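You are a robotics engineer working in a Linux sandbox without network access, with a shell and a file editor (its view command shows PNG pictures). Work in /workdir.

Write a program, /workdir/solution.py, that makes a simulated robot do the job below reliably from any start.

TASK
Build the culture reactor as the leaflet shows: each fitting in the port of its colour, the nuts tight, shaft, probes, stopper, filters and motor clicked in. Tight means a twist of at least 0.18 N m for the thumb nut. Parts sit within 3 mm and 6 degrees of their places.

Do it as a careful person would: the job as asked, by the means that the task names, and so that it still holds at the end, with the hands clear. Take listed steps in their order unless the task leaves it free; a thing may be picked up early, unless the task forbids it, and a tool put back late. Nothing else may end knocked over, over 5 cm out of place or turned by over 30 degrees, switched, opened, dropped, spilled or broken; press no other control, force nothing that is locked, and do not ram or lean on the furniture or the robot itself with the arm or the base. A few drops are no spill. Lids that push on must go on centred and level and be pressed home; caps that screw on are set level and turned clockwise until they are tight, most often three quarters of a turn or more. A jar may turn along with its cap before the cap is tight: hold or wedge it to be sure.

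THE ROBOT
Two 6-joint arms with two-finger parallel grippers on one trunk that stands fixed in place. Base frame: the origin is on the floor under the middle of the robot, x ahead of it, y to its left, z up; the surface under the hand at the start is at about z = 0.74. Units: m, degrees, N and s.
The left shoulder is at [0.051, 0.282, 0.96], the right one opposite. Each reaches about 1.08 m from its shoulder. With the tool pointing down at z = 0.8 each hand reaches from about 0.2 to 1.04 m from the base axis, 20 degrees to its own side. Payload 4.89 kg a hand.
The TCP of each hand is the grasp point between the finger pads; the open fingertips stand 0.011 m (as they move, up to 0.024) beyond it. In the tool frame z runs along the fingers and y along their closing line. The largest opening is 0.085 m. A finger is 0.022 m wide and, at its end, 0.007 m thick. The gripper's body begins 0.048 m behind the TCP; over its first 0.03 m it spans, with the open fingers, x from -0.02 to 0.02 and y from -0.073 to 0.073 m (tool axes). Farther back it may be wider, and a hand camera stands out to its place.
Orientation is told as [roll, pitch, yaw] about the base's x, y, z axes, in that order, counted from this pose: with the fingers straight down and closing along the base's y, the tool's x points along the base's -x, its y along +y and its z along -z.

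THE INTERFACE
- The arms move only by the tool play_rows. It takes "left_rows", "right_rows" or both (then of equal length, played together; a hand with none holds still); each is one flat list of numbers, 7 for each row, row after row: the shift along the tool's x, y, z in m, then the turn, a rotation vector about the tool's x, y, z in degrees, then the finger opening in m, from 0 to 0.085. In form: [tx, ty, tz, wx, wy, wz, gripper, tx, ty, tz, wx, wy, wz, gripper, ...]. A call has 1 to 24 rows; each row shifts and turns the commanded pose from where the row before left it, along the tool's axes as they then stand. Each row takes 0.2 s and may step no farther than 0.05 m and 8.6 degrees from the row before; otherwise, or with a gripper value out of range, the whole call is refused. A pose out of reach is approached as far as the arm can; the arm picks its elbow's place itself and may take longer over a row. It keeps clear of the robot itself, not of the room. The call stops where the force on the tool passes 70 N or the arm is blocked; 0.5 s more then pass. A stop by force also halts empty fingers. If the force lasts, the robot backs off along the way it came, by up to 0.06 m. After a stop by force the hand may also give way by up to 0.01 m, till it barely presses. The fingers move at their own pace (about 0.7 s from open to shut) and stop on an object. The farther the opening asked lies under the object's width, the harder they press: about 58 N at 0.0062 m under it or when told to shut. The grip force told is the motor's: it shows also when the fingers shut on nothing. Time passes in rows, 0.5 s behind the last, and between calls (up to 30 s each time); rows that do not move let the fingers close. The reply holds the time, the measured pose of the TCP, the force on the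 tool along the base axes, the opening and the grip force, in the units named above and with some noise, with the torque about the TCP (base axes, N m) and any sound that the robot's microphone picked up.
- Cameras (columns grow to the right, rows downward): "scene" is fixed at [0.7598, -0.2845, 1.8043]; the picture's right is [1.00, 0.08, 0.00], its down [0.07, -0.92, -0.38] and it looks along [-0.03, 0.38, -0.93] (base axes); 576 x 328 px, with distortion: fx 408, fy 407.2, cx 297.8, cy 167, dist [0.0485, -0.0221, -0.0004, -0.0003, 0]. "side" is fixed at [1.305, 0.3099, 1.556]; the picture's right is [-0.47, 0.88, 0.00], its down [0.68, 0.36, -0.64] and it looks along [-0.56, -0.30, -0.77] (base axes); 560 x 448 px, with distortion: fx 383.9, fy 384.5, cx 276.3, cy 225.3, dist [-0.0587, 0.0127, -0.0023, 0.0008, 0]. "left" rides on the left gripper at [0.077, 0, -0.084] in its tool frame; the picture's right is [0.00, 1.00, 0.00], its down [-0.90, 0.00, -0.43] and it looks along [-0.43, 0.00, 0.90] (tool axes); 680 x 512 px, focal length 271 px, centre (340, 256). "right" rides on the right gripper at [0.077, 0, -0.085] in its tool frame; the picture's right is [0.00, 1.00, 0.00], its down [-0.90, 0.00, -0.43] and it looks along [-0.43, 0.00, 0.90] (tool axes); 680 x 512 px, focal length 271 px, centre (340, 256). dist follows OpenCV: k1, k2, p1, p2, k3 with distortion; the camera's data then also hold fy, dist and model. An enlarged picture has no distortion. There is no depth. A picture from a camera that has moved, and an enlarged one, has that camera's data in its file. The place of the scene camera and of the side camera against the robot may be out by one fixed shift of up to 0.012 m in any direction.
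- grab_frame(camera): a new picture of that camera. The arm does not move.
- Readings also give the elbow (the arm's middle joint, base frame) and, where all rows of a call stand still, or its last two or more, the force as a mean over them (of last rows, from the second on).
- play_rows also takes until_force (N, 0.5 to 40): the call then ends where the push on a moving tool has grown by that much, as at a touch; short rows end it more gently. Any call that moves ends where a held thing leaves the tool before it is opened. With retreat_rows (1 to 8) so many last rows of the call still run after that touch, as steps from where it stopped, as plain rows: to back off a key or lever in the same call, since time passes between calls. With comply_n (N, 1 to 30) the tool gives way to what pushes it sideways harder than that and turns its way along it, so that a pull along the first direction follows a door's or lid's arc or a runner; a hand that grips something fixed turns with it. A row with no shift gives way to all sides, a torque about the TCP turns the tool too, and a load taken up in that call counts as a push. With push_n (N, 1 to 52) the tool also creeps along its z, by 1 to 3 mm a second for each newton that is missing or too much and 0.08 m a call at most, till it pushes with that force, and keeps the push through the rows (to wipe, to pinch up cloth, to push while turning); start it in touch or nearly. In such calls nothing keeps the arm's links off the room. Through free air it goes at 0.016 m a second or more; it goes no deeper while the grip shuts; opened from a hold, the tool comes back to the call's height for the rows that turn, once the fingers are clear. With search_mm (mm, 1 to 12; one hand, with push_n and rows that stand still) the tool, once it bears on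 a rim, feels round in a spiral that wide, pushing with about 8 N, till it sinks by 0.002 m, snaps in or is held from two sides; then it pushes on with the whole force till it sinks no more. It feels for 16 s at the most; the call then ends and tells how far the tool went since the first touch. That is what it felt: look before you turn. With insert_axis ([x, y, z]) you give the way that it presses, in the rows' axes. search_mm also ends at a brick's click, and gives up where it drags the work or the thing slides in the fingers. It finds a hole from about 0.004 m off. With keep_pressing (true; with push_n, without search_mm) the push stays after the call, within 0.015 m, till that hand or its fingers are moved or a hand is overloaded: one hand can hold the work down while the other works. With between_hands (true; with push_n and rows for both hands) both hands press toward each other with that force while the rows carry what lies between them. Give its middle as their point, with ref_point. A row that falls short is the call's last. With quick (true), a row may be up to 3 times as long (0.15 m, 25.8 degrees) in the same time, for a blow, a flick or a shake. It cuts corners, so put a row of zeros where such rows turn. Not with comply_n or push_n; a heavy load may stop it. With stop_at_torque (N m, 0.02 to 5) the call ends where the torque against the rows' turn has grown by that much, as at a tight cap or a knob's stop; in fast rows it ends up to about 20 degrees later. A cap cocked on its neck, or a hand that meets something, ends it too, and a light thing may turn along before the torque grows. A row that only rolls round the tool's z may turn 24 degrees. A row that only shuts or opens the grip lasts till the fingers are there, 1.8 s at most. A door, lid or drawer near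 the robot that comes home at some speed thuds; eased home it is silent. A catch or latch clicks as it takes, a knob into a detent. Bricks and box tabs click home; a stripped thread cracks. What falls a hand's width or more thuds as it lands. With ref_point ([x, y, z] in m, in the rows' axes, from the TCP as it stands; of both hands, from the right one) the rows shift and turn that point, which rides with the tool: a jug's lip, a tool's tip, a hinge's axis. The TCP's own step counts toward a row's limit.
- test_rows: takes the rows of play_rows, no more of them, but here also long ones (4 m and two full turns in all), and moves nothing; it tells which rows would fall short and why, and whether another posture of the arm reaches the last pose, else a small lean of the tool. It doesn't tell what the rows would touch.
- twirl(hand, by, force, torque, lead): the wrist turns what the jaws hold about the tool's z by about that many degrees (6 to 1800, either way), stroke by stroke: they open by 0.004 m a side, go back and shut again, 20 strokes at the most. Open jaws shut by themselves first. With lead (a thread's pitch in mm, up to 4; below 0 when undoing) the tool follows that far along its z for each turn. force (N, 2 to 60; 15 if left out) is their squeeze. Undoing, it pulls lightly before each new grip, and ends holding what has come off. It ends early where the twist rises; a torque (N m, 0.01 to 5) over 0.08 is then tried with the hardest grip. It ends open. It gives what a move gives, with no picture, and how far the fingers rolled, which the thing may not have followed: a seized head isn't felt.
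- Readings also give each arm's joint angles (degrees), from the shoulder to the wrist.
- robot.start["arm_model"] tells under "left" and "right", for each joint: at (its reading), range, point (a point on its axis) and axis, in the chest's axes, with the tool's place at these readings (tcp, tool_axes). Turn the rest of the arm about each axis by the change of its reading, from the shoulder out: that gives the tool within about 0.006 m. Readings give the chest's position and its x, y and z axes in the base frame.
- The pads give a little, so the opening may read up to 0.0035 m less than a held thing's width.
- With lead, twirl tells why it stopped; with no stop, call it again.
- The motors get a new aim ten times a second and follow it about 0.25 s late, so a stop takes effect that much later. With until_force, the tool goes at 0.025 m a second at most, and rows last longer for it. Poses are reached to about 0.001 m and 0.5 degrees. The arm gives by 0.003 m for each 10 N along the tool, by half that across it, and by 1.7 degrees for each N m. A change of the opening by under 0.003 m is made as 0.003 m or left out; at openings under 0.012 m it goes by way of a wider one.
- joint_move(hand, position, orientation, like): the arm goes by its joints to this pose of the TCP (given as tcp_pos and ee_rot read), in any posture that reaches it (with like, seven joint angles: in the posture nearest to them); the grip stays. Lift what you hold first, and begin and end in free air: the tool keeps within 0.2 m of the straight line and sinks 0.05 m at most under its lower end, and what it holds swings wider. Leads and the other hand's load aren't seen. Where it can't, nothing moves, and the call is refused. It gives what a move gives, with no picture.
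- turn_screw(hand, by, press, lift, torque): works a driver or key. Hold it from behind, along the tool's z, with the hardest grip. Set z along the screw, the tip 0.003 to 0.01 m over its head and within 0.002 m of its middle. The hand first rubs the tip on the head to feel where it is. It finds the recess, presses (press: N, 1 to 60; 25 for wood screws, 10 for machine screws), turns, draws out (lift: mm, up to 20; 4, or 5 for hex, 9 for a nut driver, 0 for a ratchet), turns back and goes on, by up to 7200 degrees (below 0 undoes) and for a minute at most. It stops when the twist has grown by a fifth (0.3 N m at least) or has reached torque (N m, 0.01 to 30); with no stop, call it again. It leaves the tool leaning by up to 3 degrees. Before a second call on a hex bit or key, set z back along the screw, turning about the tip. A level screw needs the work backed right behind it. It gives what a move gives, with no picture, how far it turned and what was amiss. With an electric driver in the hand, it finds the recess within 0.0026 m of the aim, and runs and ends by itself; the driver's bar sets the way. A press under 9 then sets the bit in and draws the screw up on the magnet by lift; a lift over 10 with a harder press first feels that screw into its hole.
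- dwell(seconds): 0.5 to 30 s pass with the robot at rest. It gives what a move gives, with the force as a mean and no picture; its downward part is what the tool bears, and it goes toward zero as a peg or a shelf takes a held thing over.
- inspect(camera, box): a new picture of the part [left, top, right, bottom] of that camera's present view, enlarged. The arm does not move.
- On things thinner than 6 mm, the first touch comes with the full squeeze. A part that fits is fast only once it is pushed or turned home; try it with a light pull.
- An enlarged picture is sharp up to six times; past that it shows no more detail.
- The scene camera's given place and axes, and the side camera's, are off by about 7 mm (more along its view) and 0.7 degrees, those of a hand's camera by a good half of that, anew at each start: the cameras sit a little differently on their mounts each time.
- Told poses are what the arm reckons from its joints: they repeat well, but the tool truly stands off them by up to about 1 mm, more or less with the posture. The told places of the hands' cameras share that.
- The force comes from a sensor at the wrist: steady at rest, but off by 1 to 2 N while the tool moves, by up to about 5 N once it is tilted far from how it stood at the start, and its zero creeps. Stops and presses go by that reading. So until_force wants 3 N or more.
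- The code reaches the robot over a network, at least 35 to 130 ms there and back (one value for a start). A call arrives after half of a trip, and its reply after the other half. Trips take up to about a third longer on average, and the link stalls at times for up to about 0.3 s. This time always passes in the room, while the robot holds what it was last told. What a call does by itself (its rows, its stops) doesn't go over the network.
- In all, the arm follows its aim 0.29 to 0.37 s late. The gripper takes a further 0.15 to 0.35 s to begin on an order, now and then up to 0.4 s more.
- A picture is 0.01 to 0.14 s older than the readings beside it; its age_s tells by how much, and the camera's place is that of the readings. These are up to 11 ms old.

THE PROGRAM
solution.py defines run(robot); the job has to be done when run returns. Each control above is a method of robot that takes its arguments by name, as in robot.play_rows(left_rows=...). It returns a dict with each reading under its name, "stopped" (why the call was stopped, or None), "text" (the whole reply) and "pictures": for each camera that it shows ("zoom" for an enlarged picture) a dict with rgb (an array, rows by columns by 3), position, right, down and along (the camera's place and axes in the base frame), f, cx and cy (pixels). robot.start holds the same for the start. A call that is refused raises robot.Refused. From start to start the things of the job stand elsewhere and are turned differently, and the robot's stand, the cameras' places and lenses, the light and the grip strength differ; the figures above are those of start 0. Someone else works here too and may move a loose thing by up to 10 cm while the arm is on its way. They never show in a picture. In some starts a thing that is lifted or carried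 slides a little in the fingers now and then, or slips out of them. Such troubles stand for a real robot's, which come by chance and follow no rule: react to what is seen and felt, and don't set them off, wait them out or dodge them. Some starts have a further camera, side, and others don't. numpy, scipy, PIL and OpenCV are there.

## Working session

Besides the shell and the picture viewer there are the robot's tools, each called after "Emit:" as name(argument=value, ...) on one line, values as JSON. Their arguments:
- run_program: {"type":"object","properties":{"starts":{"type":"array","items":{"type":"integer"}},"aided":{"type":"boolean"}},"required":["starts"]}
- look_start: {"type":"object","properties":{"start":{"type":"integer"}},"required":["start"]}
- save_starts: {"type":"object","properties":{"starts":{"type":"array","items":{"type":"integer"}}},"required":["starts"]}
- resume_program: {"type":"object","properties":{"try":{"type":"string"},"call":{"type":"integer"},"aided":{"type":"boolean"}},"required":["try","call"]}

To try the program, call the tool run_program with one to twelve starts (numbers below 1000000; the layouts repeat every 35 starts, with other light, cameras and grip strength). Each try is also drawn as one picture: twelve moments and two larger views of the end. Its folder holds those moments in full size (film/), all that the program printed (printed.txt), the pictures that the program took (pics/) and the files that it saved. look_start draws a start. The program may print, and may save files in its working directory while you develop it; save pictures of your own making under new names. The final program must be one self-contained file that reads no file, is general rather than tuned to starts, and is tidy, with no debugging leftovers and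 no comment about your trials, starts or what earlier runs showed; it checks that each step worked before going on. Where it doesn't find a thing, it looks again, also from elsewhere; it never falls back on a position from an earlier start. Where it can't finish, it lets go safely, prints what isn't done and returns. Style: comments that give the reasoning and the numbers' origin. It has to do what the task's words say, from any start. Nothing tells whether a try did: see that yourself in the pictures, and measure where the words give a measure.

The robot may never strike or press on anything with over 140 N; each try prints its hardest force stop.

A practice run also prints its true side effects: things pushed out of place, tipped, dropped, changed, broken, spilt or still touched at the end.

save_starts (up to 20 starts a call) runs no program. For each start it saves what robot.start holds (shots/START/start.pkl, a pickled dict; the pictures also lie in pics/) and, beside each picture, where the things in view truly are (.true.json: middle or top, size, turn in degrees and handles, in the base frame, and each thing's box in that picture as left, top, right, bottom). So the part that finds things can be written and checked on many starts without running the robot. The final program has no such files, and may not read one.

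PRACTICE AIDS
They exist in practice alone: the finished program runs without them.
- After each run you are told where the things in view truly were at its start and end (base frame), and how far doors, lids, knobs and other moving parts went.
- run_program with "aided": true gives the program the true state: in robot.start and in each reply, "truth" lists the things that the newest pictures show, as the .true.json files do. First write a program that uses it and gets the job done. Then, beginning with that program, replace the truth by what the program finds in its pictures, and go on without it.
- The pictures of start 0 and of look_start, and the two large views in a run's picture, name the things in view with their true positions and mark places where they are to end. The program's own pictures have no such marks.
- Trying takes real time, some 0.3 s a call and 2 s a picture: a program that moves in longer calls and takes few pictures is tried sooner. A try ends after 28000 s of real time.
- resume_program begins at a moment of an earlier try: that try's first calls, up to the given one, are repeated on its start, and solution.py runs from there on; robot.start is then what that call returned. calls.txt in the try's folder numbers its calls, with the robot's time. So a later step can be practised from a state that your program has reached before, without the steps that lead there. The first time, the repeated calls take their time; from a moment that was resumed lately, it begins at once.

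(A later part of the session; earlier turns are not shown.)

Emit:
run_program(starts=[200,201,202,203,204,205,206,207,208,209,210,211])

```text
start 200: the program ran to its end; ended at 1335 s after 759 calls; force stops 0; side effects: none; picture: runs/045_start200/film.png
truly, at the start (base frame, m): reactor base middle [0.715, -0.011, 0.806], turned -80.0 degrees; steel impeller middle [0.621, 0.127, 0.75], turned -89.0 degrees; spacer sleeve middle [0.451, 0.12, 0.75], turned -64.0 degrees; plastic impeller middle [0.464, 0.169, 0.75], turned -166.0 degrees; drive coupling middle [0.578, 0.209, 0.749], turned -149.0 degrees; head plate middle [1.005, -0.032, 0.752], turned -129.0 degrees; air pipe middle [0.455, -0.084, 0.804], turned 180.0 degrees; vent condenser middle [0.501, -0.036, 0.787], turned 180.0 degrees; stirrer shaft middle [0.409, -0.084, 0.804], turned 180.0 degrees; thumb nut middle [0.672, 0.212, 0.749], turned 177.0 degrees; thumb nut middle [0.826, 0.244, 0.749], turned -168.0 degrees; thumb nut middle [0.846, 0.148, 0.749], turned -39.0 degrees; acidity probe middle [0.455, -0.036, 0.799], turned 180.0 degrees; oxygen probe middle [0.501, -0.084, 0.799], turned 180.0 degrees; temperature probe middle [0.409, -0.036, 0.794], turned 180.0 degrees; blanking stopper middle [0.272, -0.085, 0.749], turned 114.0 degrees
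truly, at the end (base frame, m): reactor base middle [0.715, -0.011, 0.806], turned -80.0 degrees; steel impeller middle [0.714, -0.011, 0.795], turned -106.0 degrees; spacer sleeve middle [0.715, -0.011, 0.814], turned -78.0 degrees; plastic impeller middle [0.712, -0.01, 0.834], turned 171.0 degrees; drive coupling middle [0.715, -0.011, 0.883], turned -171.0 degrees; head plate middle [0.728, -0.008, 0.862], turned -80.0 degrees; air pipe middle [0.709, 0.025, 0.848], turned -119.0 degrees; vent condenser middle [0.681, 0.002, 0.866], turned -119.0 degrees; stirrer shaft middle [0.715, -0.011, 0.828], turned 172.0 degrees; thumb nut middle [0.788, 0.002, 0.865], turned 117.0 degrees; thumb nut middle [0.684, -0.078, 0.865], turned 127.0 degrees; thumb nut middle [0.662, 0.041, 0.865], turned -65.0 degrees; acidity probe middle [0.722, -0.046, 0.848], turned 121.0 degrees; oxygen probe middle [0.749, -0.022, 0.848], turned 131.0 degrees; temperature probe middle [0.742, 0.013, 0.853], turned -169.0 degrees; blanking stopper middle [0.688, -0.034, 0.866], turned 175.0 degrees
The reactor is built.

start 201: the program ran to its end; ended at 1621 s after 836 calls; force stops 0; side effects: none; picture: runs/045_start201/film.png
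truly, at the start (base frame, m): reactor base middle [0.876, 0.104, 0.806], turned -38.0 degrees; steel impeller middle [0.649, 0.252, 0.75], turned -67.0 degrees; spacer sleeve middle [0.514, 0.029, 0.75], turned 106.0 degrees; plastic impeller middle [0.699, 0.116, 0.75], turned -26.0 degrees; drive coupling middle [0.729, -0.158, 0.749], turned -143.0 degrees; head plate middle [1.017, 0.301, 0.752], turned -179.0 degrees; air pipe middle [0.823, -0.109, 0.804], turned -132.0 degrees; vent condenser middle [0.818, -0.042, 0.787], turned -132.0 degrees; stirrer shaft middle [0.792, -0.143, 0.804], turned -132.0 degrees; thumb nut middle [0.763, 0.382, 0.749], turned -77.0 degrees; thumb nut middle [0.733, 0.268, 0.749], turned -38.0 degrees; thumb nut middle [0.71, 0.337, 0.749], turned 169.0 degrees; acidity probe middle [0.787, -0.077, 0.799], turned -132.0 degrees; oxygen probe middle [0.853, -0.074, 0.799], turned -132.0 degrees; temperature probe middle [0.756, -0.111, 0.794], turned -132.0 degrees; blanking stopper middle [0.756, 0.213, 0.749], turned -167.0 degrees
truly, at the end (base frame, m): reactor base middle [0.825, 0.193, 0.806], turned -46.0 degrees; steel impeller middle [0.824, 0.193, 0.795], turned -90.0 degrees; spacer sleeve middle [0.825, 0.193, 0.814], turned 113.0 degrees; plastic impeller middle [0.828, 0.192, 0.834], turned -18.0 degrees; drive coupling middle [0.825, 0.193, 0.883], turned -117.0 degrees; head plate middle [0.834, 0.203, 0.862], turned -46.0 degrees; air pipe middle [0.823, -0.109, 0.804], turned -132.0 degrees; vent condenser middle [0.818, -0.042, 0.787], turned -132.0 degrees; stirrer shaft middle [0.825, 0.193, 0.828], turned -103.0 degrees; thumb nut middle [0.837, 0.12, 0.865], turned -125.0 degrees; thumb nut middle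 [0.752, 0.207, 0.865], turned -81.0 degrees; thumb nut middle [0.877, 0.245, 0.865], turned 117.0 degrees; acidity probe middle [0.787, -0.077, 0.799], turned -132.0 degrees; oxygen probe middle [0.912, -0.046, 0.748], turned 172.0 degrees; temperature probe middle [0.834, 0.228, 0.853], turned -125.0 degrees; blanking stopper middle [0.814, 0.159, 0.866], turned -75.0 degrees
stirrer shaft, attempt 1: the blanking stopper is not where it was
oxygen probe, attempt 1: the oxygen probe did not go in
oxygen probe, attempt 2: the oxygen probe did not go in
oxygen probe, attempt 3: the oxygen probe did not go in
oxygen probe, attempt 4: the oxygen probe did not go in
oxygen probe, attempt 5: the oxygen probe did not go in
oxygen probe, attempt 6: the oxygen probe is not where it was
oxygen probe, attempt 7: there is no way to bring the oxygen probe to its place
oxygen probe, attempt 8: there is no way to bring the oxygen probe to its place
Stopped: the oxygen probe could not be fitted. Not fitted: oxygen probe, acidity probe, vent condenser, air pipe, filter, filter, motor

start 202: the program ran to its end; ended at 1592 s after 869 calls; force stops 0; side effects: none; picture: runs/045_start202/film.png
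truly, at the start (base frame, m): reactor base middle [0.834, 0.155, 0.806], turned -130.0 degrees; steel impeller middle [1.011, 0.484, 0.75], turned -19.0 degrees; spacer sleeve middle [0.562, 0.231, 0.75], turned 123.0 degrees; plastic impeller middle [0.705, 0.233, 0.75], turned 104.0 degrees; drive coupling middle [0.971, -0.061, 0.749], turned 171.0 degrees; head plate middle [1.021, 0.293, 0.752], turned 122.0 degrees; air pipe middle [0.756, -0.035, 0.804], turned -140.0 degrees; vent condenser middle [0.76, 0.031, 0.787], turned -140.0 degrees; stirrer shaft middle [0.721, -0.065, 0.804], turned -140.0 degrees; thumb nut middle [0.791, 0.358, 0.749], turned -104.0 degrees; thumb nut middle [0.71, 0.432, 0.749], turned -87.0 degrees; thumb nut middle [0.897, 0.439, 0.749], turned 51.0 degrees; acidity probe middle [0.725, 0.001, 0.799], turned -140.0 degrees; oxygen probe middle [0.791, -0.005, 0.799], turned -140.0 degrees; temperature probe middle [0.69, -0.029, 0.794], turned -140.0 degrees; blanking stopper middle [0.879, -0.152, 0.749], turned 173.0 degrees
truly, at the end (base frame, m): reactor base middle [0.818, 0.156, 0.806], turned -128.0 degrees; steel impeller middle [0.819, 0.157, 0.795], turned -51.0 degrees; spacer sleeve middle [0.819, 0.156, 0.814], turned 134.0 degrees; plastic impeller middle [0.818, 0.159, 0.834], turned 102.0 degrees; drive coupling middle [0.819, 0.157, 0.883], turned 175.0 degrees; head plate middle [0.829, 0.149, 0.862], turned -128.0 degrees; air pipe middle [0.842, 0.185, 0.848], turned -87.0 degrees; vent condenser middle [0.806, 0.19, 0.866], turned -139.0 degrees; stirrer shaft middle [0.818, 0.156, 0.828], turned -118.0 degrees; thumb nut middle [0.823, 0.23, 0.865], turned -158.0 degrees; thumb nut middle [0.876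, 0.11, 0.865], turned -156.0 degrees; thumb nut middle [0.748, 0.135, 0.865], turned -11.0 degrees; acidity probe middle [0.797, 0.128, 0.848], turned 161.0 degrees; oxygen probe middle [0.832, 0.123, 0.848], turned -79.0 degrees; temperature probe middle [0.855, 0.152, 0.853], turned -119.0 degrees; blanking stopper middle [0.783, 0.162, 0.866], turned 98.0 degrees
vent condenser, attempt 1: the vent condenser slipped out of the fingers
The reactor is built.

start 203: the program ran to its end; ended at 1542 s after 923 calls; force stops 0; side effects: none; picture: runs/045_start203/film.png
truly, at the start (base frame, m): reactor base middle [0.851, 0.084, 0.806], turned -113.0 degrees; steel impeller middle [0.929, 0.412, 0.75], turned -20.0 degrees; spacer sleeve middle [0.665, 0.272, 0.75], turned 39.0 degrees; plastic impeller middle [0.818, 0.42, 0.75], turned -38.0 degrees; drive coupling middle [0.64, -0.171, 0.749], turned 65.0 degrees; head plate middle [1.013, 0.223, 0.752], turned -137.0 degrees; air pipe middle [0.754, -0.122, 0.804], turned -131.0 degrees; vent condenser middle [0.748, -0.056, 0.787], turned -131.0 degrees; stirrer shaft middle [0.724, -0.157, 0.804], turned -131.0 degrees; thumb nut middle [0.887, 0.313, 0.749], turned -1.0 degrees; thumb nut middle [0.746, 0.204, 0.749], turned -58.0 degrees; thumb nut middle [0.641, 0.187, 0.749], turned -4.0 degrees; acidity probe middle [0.718, -0.091, 0.799], turned -131.0 degrees; oxygen probe middle [0.784, -0.087, 0.799], turned -131.0 degrees; temperature probe middle [0.688, -0.125, 0.794], turned -131.0 degrees; blanking stopper middle [0.573, 0.05, 0.749], turned -3.0 degrees
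truly, at the end (base frame, m): reactor base middle [0.804, 0.123, 0.806], turned -107.0 degrees; steel impeller middle [0.804, 0.123, 0.795], turned -36.0 degrees; spacer sleeve middle [0.803, 0.123, 0.814], turned 30.0 degrees; plastic impeller middle [0.806, 0.12, 0.834], turned -56.0 degrees; drive coupling middle [0.803, 0.123, 0.883], turned 9.0 degrees; head plate middle [0.815, 0.119, 0.862], turned -108.0 degrees; air pipe middle [0.814, 0.157, 0.848], turned 109.0 degrees; vent condenser middle [0.779, 0.149, 0.866], turned -68.0 degrees; stirrer shaft middle [0.804, 0.123, 0.828], turned -115.0 degrees; thumb nut middle [0.745, 0.078, 0.865], turned -64.0 degrees; thumb nut middle [0.781, 0.193, 0.865], turned -93.0 degrees; thumb nut middle [0.874, 0.101, 0.865], turned -57.0 degrees; acidity probe middle [0.792, 0.089, 0.848], turned 164.0 degrees; oxygen probe middle [0.827, 0.096, 0.848], turned -97.0 degrees; temperature probe middle [0.838, 0.131, 0.853], turned -103.0 degrees; blanking stopper middle [0.768, 0.115, 0.866], turned 137.0 degrees
steel impeller, attempt 1: the steel impeller is not where it was
steel impeller, attempt 2: the steel impeller slipped out of the fingers
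drive coupling, attempt 1: the drive coupling slipped out of the fingers
The reactor is built.

start 204: the program ran to its end; ended at 2099 s after 1238 calls; force stops 0; side effects: bio motor on the floor; picture: runs/045_start204/film.png
truly, at the start (base frame, m): reactor base middle [0.784, 0.177, 0.806], turned -128.0 degrees; steel impeller middle [0.813, 0.432, 0.75], turned -124.0 degrees; spacer sleeve middle [0.902, 0.498, 0.75], turned 165.0 degrees; plastic impeller middle [0.918, 0.005, 0.75], turned -109.0 degrees; drive coupling middle [0.563, -0.082, 0.749], turned 130.0 degrees; head plate middle [0.986, 0.26, 0.752], turned -131.0 degrees; air pipe middle [0.694, -0.063, 0.804], turned -136.0 degrees; vent condenser middle [0.694, 0.003, 0.787], turned -136.0 degrees; stirrer shaft middle [0.661, -0.095, 0.804], turned -136.0 degrees; thumb nut middle [0.802, 0.355, 0.749], turned -72.0 degrees; thumb nut middle [0.885, 0.411, 0.749], turned -5.0 degrees; thumb nut middle [0.571, 0.182, 0.749], turned -172.0 degrees; acidity probe middle [0.661, -0.029, 0.799], turned -136.0 degrees; oxygen probe middle [0.727, -0.032, 0.799], turned -136.0 degrees; temperature probe middle [0.628, -0.06, 0.794], turned -136.0 degrees; blanking stopper middle [0.606, -0.008, 0.749], turned -56.0 degrees
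truly, at the end (base frame, m): reactor base middle [0.784, 0.177, 0.806], turned -128.0 degrees; steel impeller middle [0.784, 0.177, 0.795], turned -142.0 degrees; spacer sleeve middle [0.784, 0.177, 0.814], turned 134.0 degrees; plastic impeller middle [0.783, 0.173, 0.834], turned -108.0 degrees; drive coupling middle [0.784, 0.177, 0.883], turned 158.0 degrees; head plate middle [0.795, 0.169, 0.862], turned -128.0 degrees; air pipe middle [0.807, 0.205, 0.848], turned -91.0 degrees; vent condenser middle [0.772, 0.21, 0.866], turned -88.0 degrees; stirrer shaft middle [0.784, 0.177, 0.828], turned -118.0 degrees; thumb nut middle [0.788, 0.251, 0.865], turned -108.0 degrees; thumb nut middle [0.713, 0.155, 0.865], turned -58.0 degrees; thumb nut middle [0.842, 0.131, 0.865], turned 146.0 degrees; acidity probe middle [0.762, 0.149, 0.848], turned 153.0 degrees; oxygen probe middle [0.798, 0.143, 0.848], turned -48.0 degrees; temperature probe middle [0.82, 0.172, 0.853], turned 3.0 degrees; blanking stopper middle [0.749, 0.182, 0.866], turned 169.0 degrees
thumb nut, attempt 1: the thumb nut is not where it was
motor, attempt 1: the motor slipped out of the fingers
motor, attempt 2: the motor cannot be found
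motor, attempt 3: the motor cannot be found
motor, attempt 4: the motor cannot be found
Stopped: the motor could not be fitted. Not fitted: motor

start 205: the program ran to its end; ended at 1450 s after 821 calls; force stops 0; side effects: none; picture: runs/045_start205/film.png
truly, at the start (base frame, m): reactor base middle [0.804, 0.11, 0.806], turned -138.0 degrees; steel impeller middle [0.662, 0.164, 0.75], turned 48.0 degrees; spacer sleeve middle [0.854, 0.293, 0.75], turned -13.0 degrees; plastic impeller middle [0.747, 0.336, 0.75], turned 73.0 degrees; drive coupling middle [0.81, -0.219, 0.749], turned 169.0 degrees; head plate middle [1.0, 0.278, 0.752], turned 130.0 degrees; air pipe middle [0.715, -0.08, 0.804], turned -126.0 degrees; vent condenser middle [0.703, -0.014, 0.787], turned -126.0 degrees; stirrer shaft middle [0.688, -0.117, 0.804], turned -126.0 degrees; thumb nut middle [0.798, 0.304, 0.749], turned 11.0 degrees; thumb nut middle [0.856, 0.368, 0.749], turned -30.0 degrees; thumb nut middle [0.718, 0.217, 0.749], turned -110.0 degrees; acidity probe middle [0.676, -0.052, 0.799], turned -126.0 degrees; oxygen probe middle [0.742, -0.042, 0.799], turned -126.0 degrees; temperature probe middle [0.649, -0.089, 0.794], turned -126.0 degrees; blanking stopper middle [0.858, -0.038, 0.749], turned -81.0 degrees
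truly, at the end (base frame, m): reactor base middle [0.804, 0.11, 0.806], turned -138.0 degrees; steel impeller middle [0.805, 0.11, 0.795], turned 39.0 degrees; spacer sleeve middle [0.805, 0.11, 0.814], turned -19.0 degrees; plastic impeller middle [0.806, 0.112, 0.834], turned 52.0 degrees; drive coupling middle [0.804, 0.11, 0.883], turned -179.0 degrees; head plate middle [0.813, 0.1, 0.862], turned -138.0 degrees; air pipe middle [0.832, 0.133, 0.848], turned -70.0 degrees; vent condenser middle [0.797, 0.145, 0.866], turned 162.0 degrees; stirrer shaft middle [0.804, 0.11, 0.828], turned -107.0 degrees; thumb nut middle [0.821, 0.182, 0.865], turned -29.0 degrees; thumb nut middle [0.731, 0.101, 0.865], turned -81.0 degrees; thumb nut middle [0.854, 0.054, 0.865], turned -162.0 degrees; acidity probe middle [0.777, 0.085, 0.848], turned 153.0 degrees; oxygen probe middle [0.812, 0.074, 0.848], turned -72.0 degrees; temperature probe middle [0.838, 0.098, 0.853], turned -137.0 degrees; blanking stopper middle [0.77, 0.121, 0.866], turned -134.0 degrees
steel impeller, attempt 1: the steel impeller is not where it was
The reactor is built.

start 206: the program ran to its end; ended at 1552 s after 884 calls; force stops 0; side effects: none; picture: runs/045_start206/film.png
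truly, at the start (base frame, m): reactor base middle [0.89, 0.051, 0.806], turned -154.0 degrees; steel impeller middle [0.798, 0.235, 0.75], turned 40.0 degrees; spacer sleeve middle [0.719, 0.113, 0.75], turned 65.0 degrees; plastic impeller middle [0.917, 0.323, 0.75], turned -21.0 degrees; drive coupling middle [0.628, 0.195, 0.749], turned -25.0 degrees; head plate middle [1.113, 0.234, 0.752], turned -139.0 degrees; air pipe middle [0.806, -0.157, 0.804], turned -132.0 degrees; vent condenser middle [0.802, -0.091, 0.787], turned -132.0 degrees; stirrer shaft middle [0.775, -0.191, 0.804], turned -132.0 degrees; thumb nut middle [0.962, 0.363, 0.749], turned 26.0 degrees; thumb nut middle [0.8, 0.307, 0.749], turned -151.0 degrees; thumb nut middle [1.071, 0.094, 0.749], turned 89.0 degrees; acidity probe middle [0.771, -0.124, 0.799], turned -132.0 degrees; oxygen probe middle [0.837, -0.123, 0.799], turned -132.0 degrees; temperature probe middle [0.74, -0.158, 0.794], turned -132.0 degrees; blanking stopper middle [0.628, -0.143, 0.749], turned 89.0 degrees
truly, at the end (base frame, m): reactor base middle [0.821, 0.159, 0.806], turned -146.0 degrees; steel impeller middle [0.821, 0.159, 0.795], turned 34.0 degrees; spacer sleeve middle [0.821, 0.159, 0.814], turned 72.0 degrees; plastic impeller middle [0.824, 0.157, 0.834], turned -36.0 degrees; drive coupling middle [0.821, 0.158, 0.883], turned -21.0 degrees; head plate middle [0.829, 0.148, 0.862], turned -146.0 degrees; air pipe middle [0.851, 0.179, 0.848], turned -117.0 degrees; vent condenser middle [0.819, 0.195, 0.866], turned -147.0 degrees; stirrer shaft middle [0.821, 0.159, 0.828], turned -106.0 degrees; thumb nut middle [0.848, 0.228, 0.865], turned -21.0 degrees; thumb nut middle [0.862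, 0.097, 0.865], turned 152.0 degrees; thumb nut middle [0.747, 0.16, 0.865], turned 38.0 degrees; acidity probe middle [0.792, 0.139, 0.848], turned 144.0 degrees; oxygen probe middle [0.824, 0.123, 0.848], turned -176.0 degrees; temperature probe middle [0.854, 0.143, 0.853], turned -76.0 degrees; blanking stopper middle [0.789, 0.175, 0.866], turned 177.0 degrees
stirrer shaft, attempt 1: the thumb nut is not where it was
The reactor is built.

start 207: the program ran to its end; ended at 1253 s after 746 calls; force stops 0; side effects: none; picture: runs/045_start207/film.png
truly, at the start (base frame, m): reactor base middle [0.803, 0.209, 0.806], turned -135.0 degrees; steel impeller middle [0.807, 0.421, 0.75], turned -79.0 degrees; spacer sleeve middle [0.679, 0.296, 0.75], turned 141.0 degrees; plastic impeller middle [0.462, 0.121, 0.75], turned -38.0 degrees; drive coupling middle [0.597, -0.061, 0.749], turned 142.0 degrees; head plate middle [0.971, 0.342, 0.752], turned -134.0 degrees; air pipe middle [0.697, 0.008, 0.804], turned -126.0 degrees; vent condenser middle [0.685, 0.073, 0.787], turned -126.0 degrees; stirrer shaft middle [0.67, -0.03, 0.804], turned -126.0 degrees; thumb nut middle [0.948, 0.491, 0.749], turned -2.0 degrees; thumb nut middle [0.884, 0.502, 0.749], turned -154.0 degrees; thumb nut middle [0.638, 0.274, 0.749], turned 62.0 degrees; acidity probe middle [0.658, 0.036, 0.799], turned -126.0 degrees; oxygen probe middle [0.724, 0.045, 0.799], turned -126.0 degrees; temperature probe middle [0.631, -0.002, 0.794], turned -126.0 degrees; blanking stopper middle [0.474, 0.054, 0.749], turned -51.0 degrees
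truly, at the end (base frame, m): reactor base middle [0.802, 0.209, 0.806], turned -135.0 degrees; steel impeller middle [0.802, 0.209, 0.795], turned -85.0 degrees; spacer sleeve middle [0.803, 0.209, 0.814], turned 128.0 degrees; plastic impeller middle [0.805, 0.207, 0.834], turned -25.0 degrees; drive coupling middle [0.803, 0.208, 0.883], turned 167.0 degrees; head plate middle [0.812, 0.199, 0.862], turned -135.0 degrees; air pipe middle [0.828, 0.234, 0.848], turned -76.0 degrees; vent condenser middle [0.793, 0.243, 0.866], turned 165.0 degrees; stirrer shaft middle [0.802, 0.209, 0.828], turned -104.0 degrees; thumb nut middle [0.729, 0.196, 0.865], turned -66.0 degrees; thumb nut middle [0.815, 0.282, 0.865], turned 150.0 degrees; thumb nut middle [0.855, 0.156, 0.865], turned 10.0 degrees; acidity probe middle [0.777, 0.183, 0.848], turned 154.0 degrees; oxygen probe middle [0.812, 0.173, 0.848], turned -67.0 degrees; temperature probe middle [0.837, 0.199, 0.853], turned -85.0 degrees; blanking stopper middle [0.768, 0.218, 0.866], turned 134.0 degrees
steel impeller, attempt 1: the steel impeller is not where it was
The reactor is built.

start 208: the program ran to its end; ended at 1562 s after 908 calls; force stops 0; side effects: none; picture: runs/045_start208/film.png
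truly, at the start (base frame, m): reactor base middle [0.911, 0.208, 0.806], turned -116.0 degrees; steel impeller middle [0.783, 0.33, 0.75], turned -123.0 degrees; spacer sleeve middle [0.734, 0.257, 0.75], turned -155.0 degrees; plastic impeller middle [0.836, 0.379, 0.75], turned 40.0 degrees; drive coupling middle [0.821, -0.129, 0.749], turned -28.0 degrees; head plate middle [1.059, 0.518, 0.752], turned 21.0 degrees; air pipe middle [0.815, -0.004, 0.804], turned -120.0 degrees; vent condenser middle [0.796, 0.06, 0.787], turned -120.0 degrees; stirrer shaft middle [0.793, -0.044, 0.804], turned -120.0 degrees; thumb nut middle [0.652, 0.348, 0.749], turned 35.0 degrees; thumb nut middle [1.061, 0.317, 0.749], turned 64.0 degrees; thumb nut middle [0.941, 0.419, 0.749], turned 93.0 degrees; acidity probe middle [0.774, 0.02, 0.799], turned -120.0 degrees; oxygen probe middle [0.838, 0.036, 0.799], turned -120.0 degrees; temperature probe middle [0.751, -0.02, 0.794], turned -120.0 degrees; blanking stopper middle [0.628, 0.271, 0.749], turned -126.0 degrees
truly, at the end (base frame, m): reactor base middle [0.843, 0.226, 0.806], turned -116.0 degrees; steel impeller middle [0.843, 0.226, 0.795], turned -133.0 degrees; spacer sleeve middle [0.843, 0.226, 0.814], turned -173.0 degrees; plastic impeller middle [0.846, 0.228, 0.834], turned 34.0 degrees; drive coupling middle [0.843, 0.226, 0.883], turned -1.0 degrees; head plate middle [0.854, 0.22, 0.862], turned -117.0 degrees; air pipe middle [0.86, 0.258, 0.848], turned -77.0 degrees; vent condenser middle [0.824, 0.256, 0.866], turned -78.0 degrees; stirrer shaft middle [0.843, 0.226, 0.828], turned -97.0 degrees; thumb nut middle [0.909, 0.193, 0.865], turned -21.0 degrees; thumb nut middle [0.778, 0.19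, 0.865], turned 21.0 degrees; thumb nut middle [0.831, 0.299, 0.865], turned 57.0 degrees; acidity probe middle [0.827, 0.194, 0.848], turned 174.0 degrees; oxygen probe middle [0.863, 0.196, 0.848], turned -57.0 degrees; temperature probe middle [0.879, 0.228, 0.853], turned 164.0 degrees; blanking stopper middle [0.807, 0.224, 0.866], turned 155.0 degrees
motor, attempt 1: the motor slipped out of the fingers
The reactor is built.

start 209: the program ran to its end; ended at 1267 s after 706 calls; force stops 0; side effects: none; picture: runs/045_start209/film.png
truly, at the start (base frame, m): reactor base middle [0.816, 0.159, 0.806], turned 53.0 degrees; steel impeller middle [0.683, 0.39, 0.75], turned -8.0 degrees; spacer sleeve middle [0.567, 0.185, 0.75], turned 95.0 degrees; plastic impeller middle [0.746, 0.323, 0.75], turned 94.0 degrees; drive coupling middle [0.503, -0.114, 0.749], turned 26.0 degrees; head plate middle [0.977, 0.35, 0.752], turned -177.0 degrees; air pipe middle [0.699, 0.015, 0.804], turned -135.0 degrees; vent condenser middle [0.698, 0.081, 0.787], turned -135.0 degrees; stirrer shaft middle [0.667, -0.018, 0.804], turned -135.0 degrees; thumb nut middle [0.669, 0.251, 0.749], turned -103.0 degrees; thumb nut middle [0.813, 0.493, 0.749], turned 117.0 degrees; thumb nut middle [0.981, 0.57, 0.749], turned 95.0 degrees; acidity probe middle [0.665, 0.049, 0.799], turned -135.0 degrees; oxygen probe middle [0.732, 0.047, 0.799], turned -135.0 degrees; temperature probe middle [0.633, 0.016, 0.794], turned -135.0 degrees; blanking stopper middle [0.675, -0.115, 0.749], turned -28.0 degrees
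truly, at the end (base frame, m): reactor base middle [0.816, 0.159, 0.806], turned 53.0 degrees; steel impeller middle [0.816, 0.159, 0.795], turned -39.0 degrees; spacer sleeve middle [0.816, 0.159, 0.814], turned 109.0 degrees; plastic impeller middle [0.816, 0.163, 0.834], turned 83.0 degrees; drive coupling middle [0.816, 0.159, 0.883], turned 59.0 degrees; head plate middle [0.805, 0.167, 0.862], turned 53.0 degrees; air pipe middle [0.795, 0.131, 0.848], turned -76.0 degrees; vent condenser middle [0.83, 0.127, 0.866], turned -77.0 degrees; stirrer shaft middle [0.816, 0.159, 0.828], turned -118.0 degrees; thumb nut middle [0.757, 0.203, 0.865], turned -160.0 degrees; thumb nut middle [0.813, 0.085, 0.865], turned 50.0 degrees; thumb nut middle [0.886, 0.182, 0.865], turned 28.0 degrees; acidity probe middle [0.837, 0.189, 0.848], turned 163.0 degrees; oxygen probe middle [0.801, 0.193, 0.848], turned 116.0 degrees; temperature probe middle [0.78, 0.164, 0.853], turned -2.0 degrees; blanking stopper middle [0.851, 0.155, 0.866], turned 48.0 degrees
The reactor is built.

start 210: the program ran to its end; ended at 1194 s after 705 calls; force stops 0; side effects: none; picture: runs/045_start210/film.png
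truly, at the start (base frame, m): reactor base middle [0.712, 0.087, 0.806], turned -1.0 degrees; steel impeller middle [0.74, -0.07, 0.75], turned -89.0 degrees; spacer sleeve middle [0.83, 0.215, 0.75], turned 26.0 degrees; plastic impeller middle [0.528, 0.193, 0.75], turned 4.0 degrees; drive coupling middle [0.512, -0.107, 0.749], turned 177.0 degrees; head plate middle [1.033, 0.065, 0.752], turned -116.0 degrees; air pipe middle [0.467, -0.042, 0.804], turned -173.0 degrees; vent condenser middle [0.507, 0.011, 0.787], turned -173.0 degrees; stirrer shaft middle [0.422, -0.048, 0.804], turned -173.0 degrees; thumb nut middle [0.648, 0.232, 0.749], turned -79.0 degrees; thumb nut middle [0.911, 0.295, 0.749], turned -115.0 degrees; thumb nut middle [0.744, 0.214, 0.749], turned 106.0 degrees; acidity probe middle [0.461, 0.005, 0.799], turned -173.0 degrees; oxygen probe middle [0.513, -0.036, 0.799], turned -173.0 degrees; temperature probe middle [0.415, -0.001, 0.794], turned -173.0 degrees; blanking stopper middle [0.28, -0.067, 0.749], turned -132.0 degrees
truly, at the end (base frame, m): reactor base middle [0.712, 0.087, 0.806], turned -1.0 degrees; steel impeller middle [0.712, 0.087, 0.795], turned -76.0 degrees; spacer sleeve middle [0.712, 0.087, 0.814], turned 9.0 degrees; plastic impeller middle [0.716, 0.087, 0.834], turned -1.0 degrees; drive coupling middle [0.712, 0.087, 0.883], turned -164.0 degrees; head plate middle [0.712, 0.1, 0.862], turned -1.0 degrees; air pipe middle [0.676, 0.088, 0.848], turned -131.0 degrees; vent condenser middle [0.694, 0.057, 0.866], turned 118.0 degrees; stirrer shaft middle [0.712, 0.087, 0.828], turned -153.0 degrees; thumb nut middle [0.713, 0.161, 0.865], turned -126.0 degrees; thumb nut middle [0.772, 0.043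, 0.865], turned -167.0 degrees; thumb nut middle [0.651, 0.046, 0.865], turned 59.0 degrees; acidity probe middle [0.748, 0.087, 0.848], turned 109.0 degrees; oxygen probe middle [0.73, 0.118, 0.848], turned 177.0 degrees; temperature probe middle [0.694, 0.119, 0.853], turned -133.0 degrees; blanking stopper middle [0.729, 0.056, 0.866], turned -81.0 degrees
The reactor is built.

start 211: the program ran to its end; ended at 1687 s after 943 calls; force stops 0; side effects: none; picture: runs/045_start211/film.png
truly, at the start (base frame, m): reactor base middle [0.922, 0.058, 0.806], turned -131.0 degrees; steel impeller middle [0.805, 0.38, 0.75], turned 133.0 degrees; spacer sleeve middle [0.728, 0.228, 0.75], turned -129.0 degrees; plastic impeller middle [0.608, 0.029, 0.75], turned -80.0 degrees; drive coupling middle [0.629, 0.215, 0.749], turned -161.0 degrees; head plate middle [1.063, 0.184, 0.752], turned 130.0 degrees; air pipe middle [0.797, -0.076, 0.804], turned -139.0 degrees; vent condenser middle [0.8, -0.01, 0.787], turned -139.0 degrees; stirrer shaft middle [0.763, -0.107, 0.804], turned -139.0 degrees; thumb nut middle [0.886, 0.292, 0.749], turned 101.0 degrees; thumb nut middle [0.848, 0.26, 0.749], turned -50.0 degrees; thumb nut middle [0.629, 0.12, 0.749], turned -70.0 degrees; acidity probe middle [0.765, -0.04, 0.799], turned -139.0 degrees; oxygen probe middle [0.832, -0.046, 0.799], turned -139.0 degrees; temperature probe middle [0.731, -0.071, 0.794], turned -139.0 degrees; blanking stopper middle [0.537, -0.181, 0.749], turned -97.0 degrees
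truly, at the end (base frame, m): reactor base middle [0.814, 0.148, 0.806], turned -131.0 degrees; steel impeller middle [0.814, 0.147, 0.795], turned 116.0 degrees; spacer sleeve middle [0.815, 0.148, 0.814], turned -128.0 degrees; plastic impeller middle [0.816, 0.145, 0.834], turned -60.0 degrees; drive coupling middle [0.815, 0.148, 0.883], turned -163.0 degrees; head plate middle [0.824, 0.139, 0.862], turned -131.0 degrees; air pipe middle [0.838, 0.174, 0.848], turned -153.0 degrees; vent condenser middle [0.802, 0.182, 0.866], turned -80.0 degrees; stirrer shaft middle [0.814, 0.148, 0.828], turned -120.0 degrees; thumb nut middle [0.822, 0.221, 0.865], turned 62.0 degrees; thumb nut middle [0.743, 0.13, 0.865], turned -99.0 degrees; thumb nut middle [0.87, 0.099, 0.865], turned -105.0 degrees; acidity probe middle [0.79, 0.12, 0.848], turned 158.0 degrees; oxygen probe middle [0.826, 0.113, 0.848], turned -92.0 degrees; temperature probe middle [0.849, 0.14, 0.853], turned -2.0 degrees; blanking stopper middle [0.779, 0.154, 0.866], turned -150.0 degrees
filter, attempt 1: the air pipe is not where it was
filter, attempt 2: the air pipe is not where it was
The reactor is built.
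```

```bash
cd /workdir/dev; cat rp.py; (./py rp.py 045_start201 12 > /tmp/rp201.txt 2>&1 &) ; ./py rp.py 045_start204 > /tmp/rp204.txt 2>&1; tail -3 /tmp/rp201.txt /tmp/rp204.txt
```

```text
"""replays the recorded pictures of a try through the program: rp.py RUN [last stage]"""
import os, sys, glob, json
import devrun
from p7_job import *
from fake import Fake
run_name = sys.argv[1]; d = '/workdir/runs/%s/pics/' % run_name
pics = sorted(glob.glob(d + '*_zoom.png'), key=lambda f: int(os.path.basename(f).split('_')[0]))
class Out(BaseException): pass
def picture(s, box):
    if not pics: raise Out
    f = pics.pop(0); j = json.load(open(f[:-3] + 'json')); j['rgb'] = cv2.imread(f)[:, :, ::-1].copy()
    told = pose(j['position'], np.array([j['right'], j['down'], j['along']]).T); at = told @ inverse(CAMERA)
    at[:3, :3] = Rotation.from_matrix(at[:3, :3]).as_matrix()
    far = np.linalg.norm((at - s.at)[:3, 3])
    log('  pic', os.path.basename(f)[:-9], 'DIVERGED %.0f' % (far / MM) if far > .008 else '')
    if far < .008:
        s.at = at
        if s.held: s.held.T = s.at @ s.hold
    return View(j, s)
H = Hand; H.picture = picture; H.clicked = lambda s: s.heard == 'x'
pick, press, steer, tighten = H.pick, H.press, H.steer, H.tighten
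def pk(s, t, g, v): F.width = t.kind.width; return pick(s, t, g, v)
def pr(s, t): press(s, t); s.heard = 'x'
H.pick, H.press = pk, pr; H.steer = lambda s, T, **k: steer(s, T, **k) or k.get('until_force') == 5
H.tighten = lambda s, n: (setattr(F, 'width', .026), tighten(s, n))
F = Fake(int(run_name.split('start')[1]) % 35)
os.makedirs('/workdir/tmp/rp_' + run_name, exist_ok=True); os.chdir('/workdir/tmp/rp_' + run_name)
try: devrun.main(F, 550, last=int(sys.argv[2]) if sys.argv[2:] else 99)
except Out: passtail: option used in invalid context -- 3
```

View /workdir/runs/045_start201/film.png

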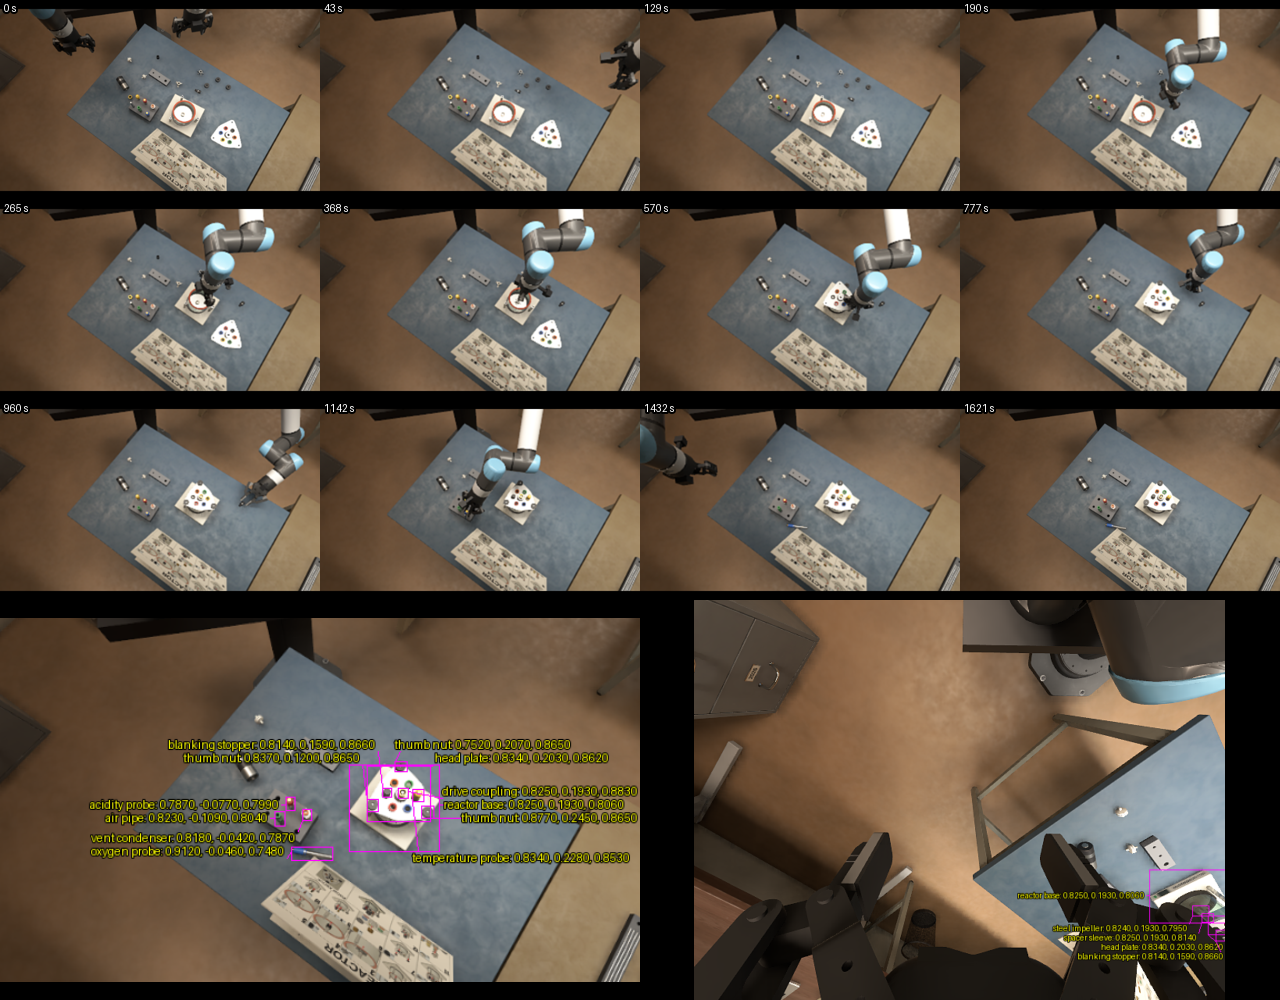

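```bash
cd /workdir/log; grep -n "stage 11" -A70 rp_045_start201/log.txt | grep -v " off \|risen" | cut -c1-220 | head -70; echo; sed -n '1,3p' ../runs/045_start201/calls.txt; awk '$0 ~ /./' ../runs/045_start201/calls.txt | sed -n '575,700p' | cut -c1-150
```

```text
403:374/0s == stage 11 temperature probe cpu 95
404-376/0s   pic 604 
405-376/0s fit temperature probe [755.5, -110.5, 794.0] by [-0.2, 0.9, -0.0] tilt 0.1 agree 0.70 #66
406-376/0s pick temperature probe lean 0 [-0.0, -0.0, 98.4]
407-379/0s   pic 608 
408-379/0s fit temperature probe [755.7, -110.8, 794.0] by [0.2, -0.3, 0.0] tilt 0.2 agree 0.73 #67
411-382/0s grip 18.0 ([0.1, -0.1, -0.2], [0.0, -0.0, -0.1]) [0. 0. 0.]
413-386/0s   pic 617 
414-386/0s hold 0.71 ([1.1, -0.8, -0.5], [0.2, -0.6, -0.3]) slid 0.71 ([1.2, -0.7, -0.6], [0.2, -0.8, 0.0]) #68
415-387/0s   pic 619 
416-387/0s sight head plate ([0.1, 0.3, 0.0], [0.0, 0.0, 0.3]) agree 0.81 of 598 #69
418-388/0s   down 72.0 ([0.5, -0.5, 72.0], [-0.1, -0.0, 0.1]) [0. 0. 0.] False 
420-389/0s   down 63.0 ([0.3, -0.3, 63.0], [-0.1, -0.0, 0.1]) [0. 0. 0.] False 
422-390/0s   down -2.5 ([0.1, -0.1, -2.5], [-0.0, -0.0, 0.0]) [0. 0. 0.] False 
423-391/0s     pushed [0. 0. 0.]
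424-392/0s   push [0. 0. 0.] 
428-397/0s   touch ([0.0, 0.0, -5.0], [0.0, -0.0, 0.0]) [0. 0. 0.] 
429-398/0s     pushed [0. 0. 0.]
430-399/0s   press 20 ([0.0, 0.0, 1.0], [0.0, -0.0, 0.0]) [0. 0. 0.] 
431-400/0s     pushed [0. 0. 0.]
432-401/0s   press 35 ([0.0, 0.0, 11.5], [0.0, -0.0, 0.0]) [0. 0. 0.] 
433-402/0s     pushed [0. 0. 0.]
434-403/0s   press 50 ([0.0, 0.0, 26.5], [0.0, -0.0, 0.0]) [0. 0. 0.] 
436-406/0s   pic 628 DIVERGED 49
437-406/0s confirm temperature probe [0.3, 0.1, -0.3] agree 0.84 281.6 #70
438-406/0s == stage 12 oxygen probe cpu 96
439-408/0s   pic 631 
440-408/0s fit oxygen probe [852.9, -73.9, 799.0] by [0.9, -0.1, -0.0] tilt 0.2 agree 0.70 #71
441-408/0s pick oxygen probe lean 22 [-3.0, -3.6, 110.7]
442-410/0s   pic 634 
443-410/0s fit oxygen probe [852.8, -73.9, 799.1] by [-0.1, -0.0, 0.1] tilt 0.2 agree 0.73 #72
446-413/0s grip 18.0 ([0.0, -0.1, -0.3], [-0.0, -0.0, -0.1]) [0. 0. 0.]
448-416/0s   pic 641 
449-416/0s hold 0.54 ([2.1, -1.6, -0.2], [-0.5, -0.2, 0.0]) SLID 0.67 ([1.4, -1.2, -6.0], [-0.3, 0.1, 0.1]) #73
450-418/0s   pic 643 
451-418/0s hold 0.66 ([-0.1, -0.0, 0.0], [0.0, 0.0, -0.0]) slid 0.65 ([-0.2, -0.0, 0.1], [0.0, 0.1, 0.0]) #74
452-419/0s   pic 653 
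453-419/0s sight head plate ([0.9, 0.1, 0.0], [0.0, 0.0, -0.5]) agree 0.77 of 501 #75
455-420/0s   down 82.0 ([0.2, 0.8, 84.1], [0.1, 0.3, -0.2]) [0. 0. 0.] False 
457-421/0s   down 73.0 ([0.1, 0.4, 74.0], [0.0, 0.1, -0.1]) [0. 0. 0.] False 
459-422/0s   down -2.5 ([0.1, 0.2, -2.0], [0.0, 0.1, -0.0]) [0. 0. 0.] False 
463-427/0s   touch ([0.0, -0.0, -5.0], [-0.0, -0.0, 0.0]) [0. 0. 0.] 
464-428/0s     pushed [0. 0. 0.]
465-429/0s   press 20 ([0.0, -0.0, 1.0], [-0.0, -0.0, 0.0]) [0. 0. 0.] 
466-430/0s     pushed [0. 0. 0.]
467-431/0s   press 35 ([0.0, -0.0, 11.5], [-0.0, -0.0, 0.0]) [0. 0. 0.] 
468-432/0s     pushed [0. 0. 0.]
469-433/0s   press 50 ([0.0, -0.0, 26.5], [-0.0, -0.0, 0.0]) [0. 0. 0.] 
471-436/0s   pic 658 DIVERGED 20
472-436/0s confirm oxygen probe [0.0, 0.0, -2.0] agree 0.00 0.0 #76
473-439/0s   pic 660 DIVERGED 57

1 1.6 s play_rows
2 4.1 s play_rows
3 7.9 s play_rows
575 1031.4 s play_rows
576 1032.3 s play_rows
577 1032.4 s inspect
578 1035.5 s play_rows
579 1036.4 s play_rows
580 1036.5 s inspect
581 1039.8 s play_rows
582 1040.7 s play_rows
583 1040.8 s inspect
584 1042.9 s play_rows
585 1044.3 s play_rows
586 1046.1 s play_rows
587 1048.6 s play_rows
588 1051.8 s play_rows
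589 1052.7 s play_rows
590 1052.8 s inspect
591 1054.4 s play_rows
592 1054.5 s inspect
593 1056.1 s play_rows
594 1057.4 s play_rows
595 1061.1 s play_rows
596 1078.4 s play_rows
597 1079.4 s play_rows
598 1081.5 s play_rows
599 1082.5 s play_rows
600 1083.4 s play_rows
601 1083.5 s inspect
602 1085.3 s play_rows
603 1086.5 s play_rows
604 1087.6 s play_rows
605 1088.5 s play_rows
606 1088.6 s inspect
607 1090.1 s play_rows
608 1090.2 s inspect
609 1091.9 s play_rows
610 1093.2 s play_rows
611 1094.8 s play_rows
612 1112.1 s play_rows
613 1113.1 s play_rows
614 1114.6 s play_rows
615 1118.2 s play_rows
616 1119.2 s play_rows
617 1119.2 s inspect
618 1120.7 s play_rows
619 1120.8 s inspect
620 1122.5 s play_rows
621 1123.8 s play_rows
622 1125.2 s play_rows
623 1142.5 s play_rows
624 1143.4 s play_rows
625 1144.8 s play_rows
626 1150.7 s play_rows
627 1151.8 s play_rows
628 1152.7 s play_rows
629 1152.8 s inspect
630 1155.2 s play_rows
631 1156.4 s play_rows
632 1157.6 s play_rows
633 1158.9 s play_rows
634 1160.7 s play_rows
635 1163.1 s play_rows
636 1165.7 s play_rows
637 1166.8 s play_rows
638 1167.8 s play_rows
639 1167.9 s inspect
640 1170.7 s play_rows
641 1171.7 s play_rows
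642 1171.8 s inspect
643 1174.6 s play_rows
644 1175.6 s play_rows
645 1175.7 s inspect
646 1181.4 s play_rows
647 1184.9 s play_rows
648 1185.8 s play_rows
649 1185.9 s inspect
650 1188.8 s play_rows
651 1189.7 s play_rows
652 1189.8 s inspect
653 1194.2 s play_rows
654 1195.5 s play_rows
655 1196.5 s play_rows
656 1196.6 s inspect
657 1200.5 s play_rows
658 1201.5 s play_rows
659 1201.6 s inspect
660 1207.7 s play_rows
661 1208.7 s play_rows
662 1208.8 s inspect
663 1210.9 s play_rows
664 1212.3 s play_rows
665 1214.0 s play_rows
666 1215.8 s play_rows
667 1221.2 s play_rows
668 1222.3 s play_rows
669 1223.2 s play_rows
670 1223.3 s inspect
671 1225.3 s play_rows
672 1226.2 s play_rows
673 1226.3 s inspect
674 1227.7 s play_rows
675 1227.8 s inspect
676 1229.5 s play_rows
677 1230.7 s play_rows
678 1232.2 s play_rows
679 1249.5 s play_rows
680 1250.5 s play_rows
681 1252.0 s play_rows
682 1255.4 s play_rows
683 1256.4 s play_rows
684 1256.5 s inspect
685 1258.1 s play_rows
686 1259.0 s play_rows
687 1259.1 s inspect
688 1260.7 s play_rows
689 1260.8 s inspect
690 1262.4 s play_rows
691 1268.3 s play_rows
692 1270.1 s play_rows
693 1273.5 s play_rows
694 1274.4 s play_rows
695 1274.5 s inspect
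696 1275.9 s play_rows
697 1276.0 s inspect
698 1277.7 s play_rows
699 1279.0 s play_rows
700 1281.6 s play_rows
```

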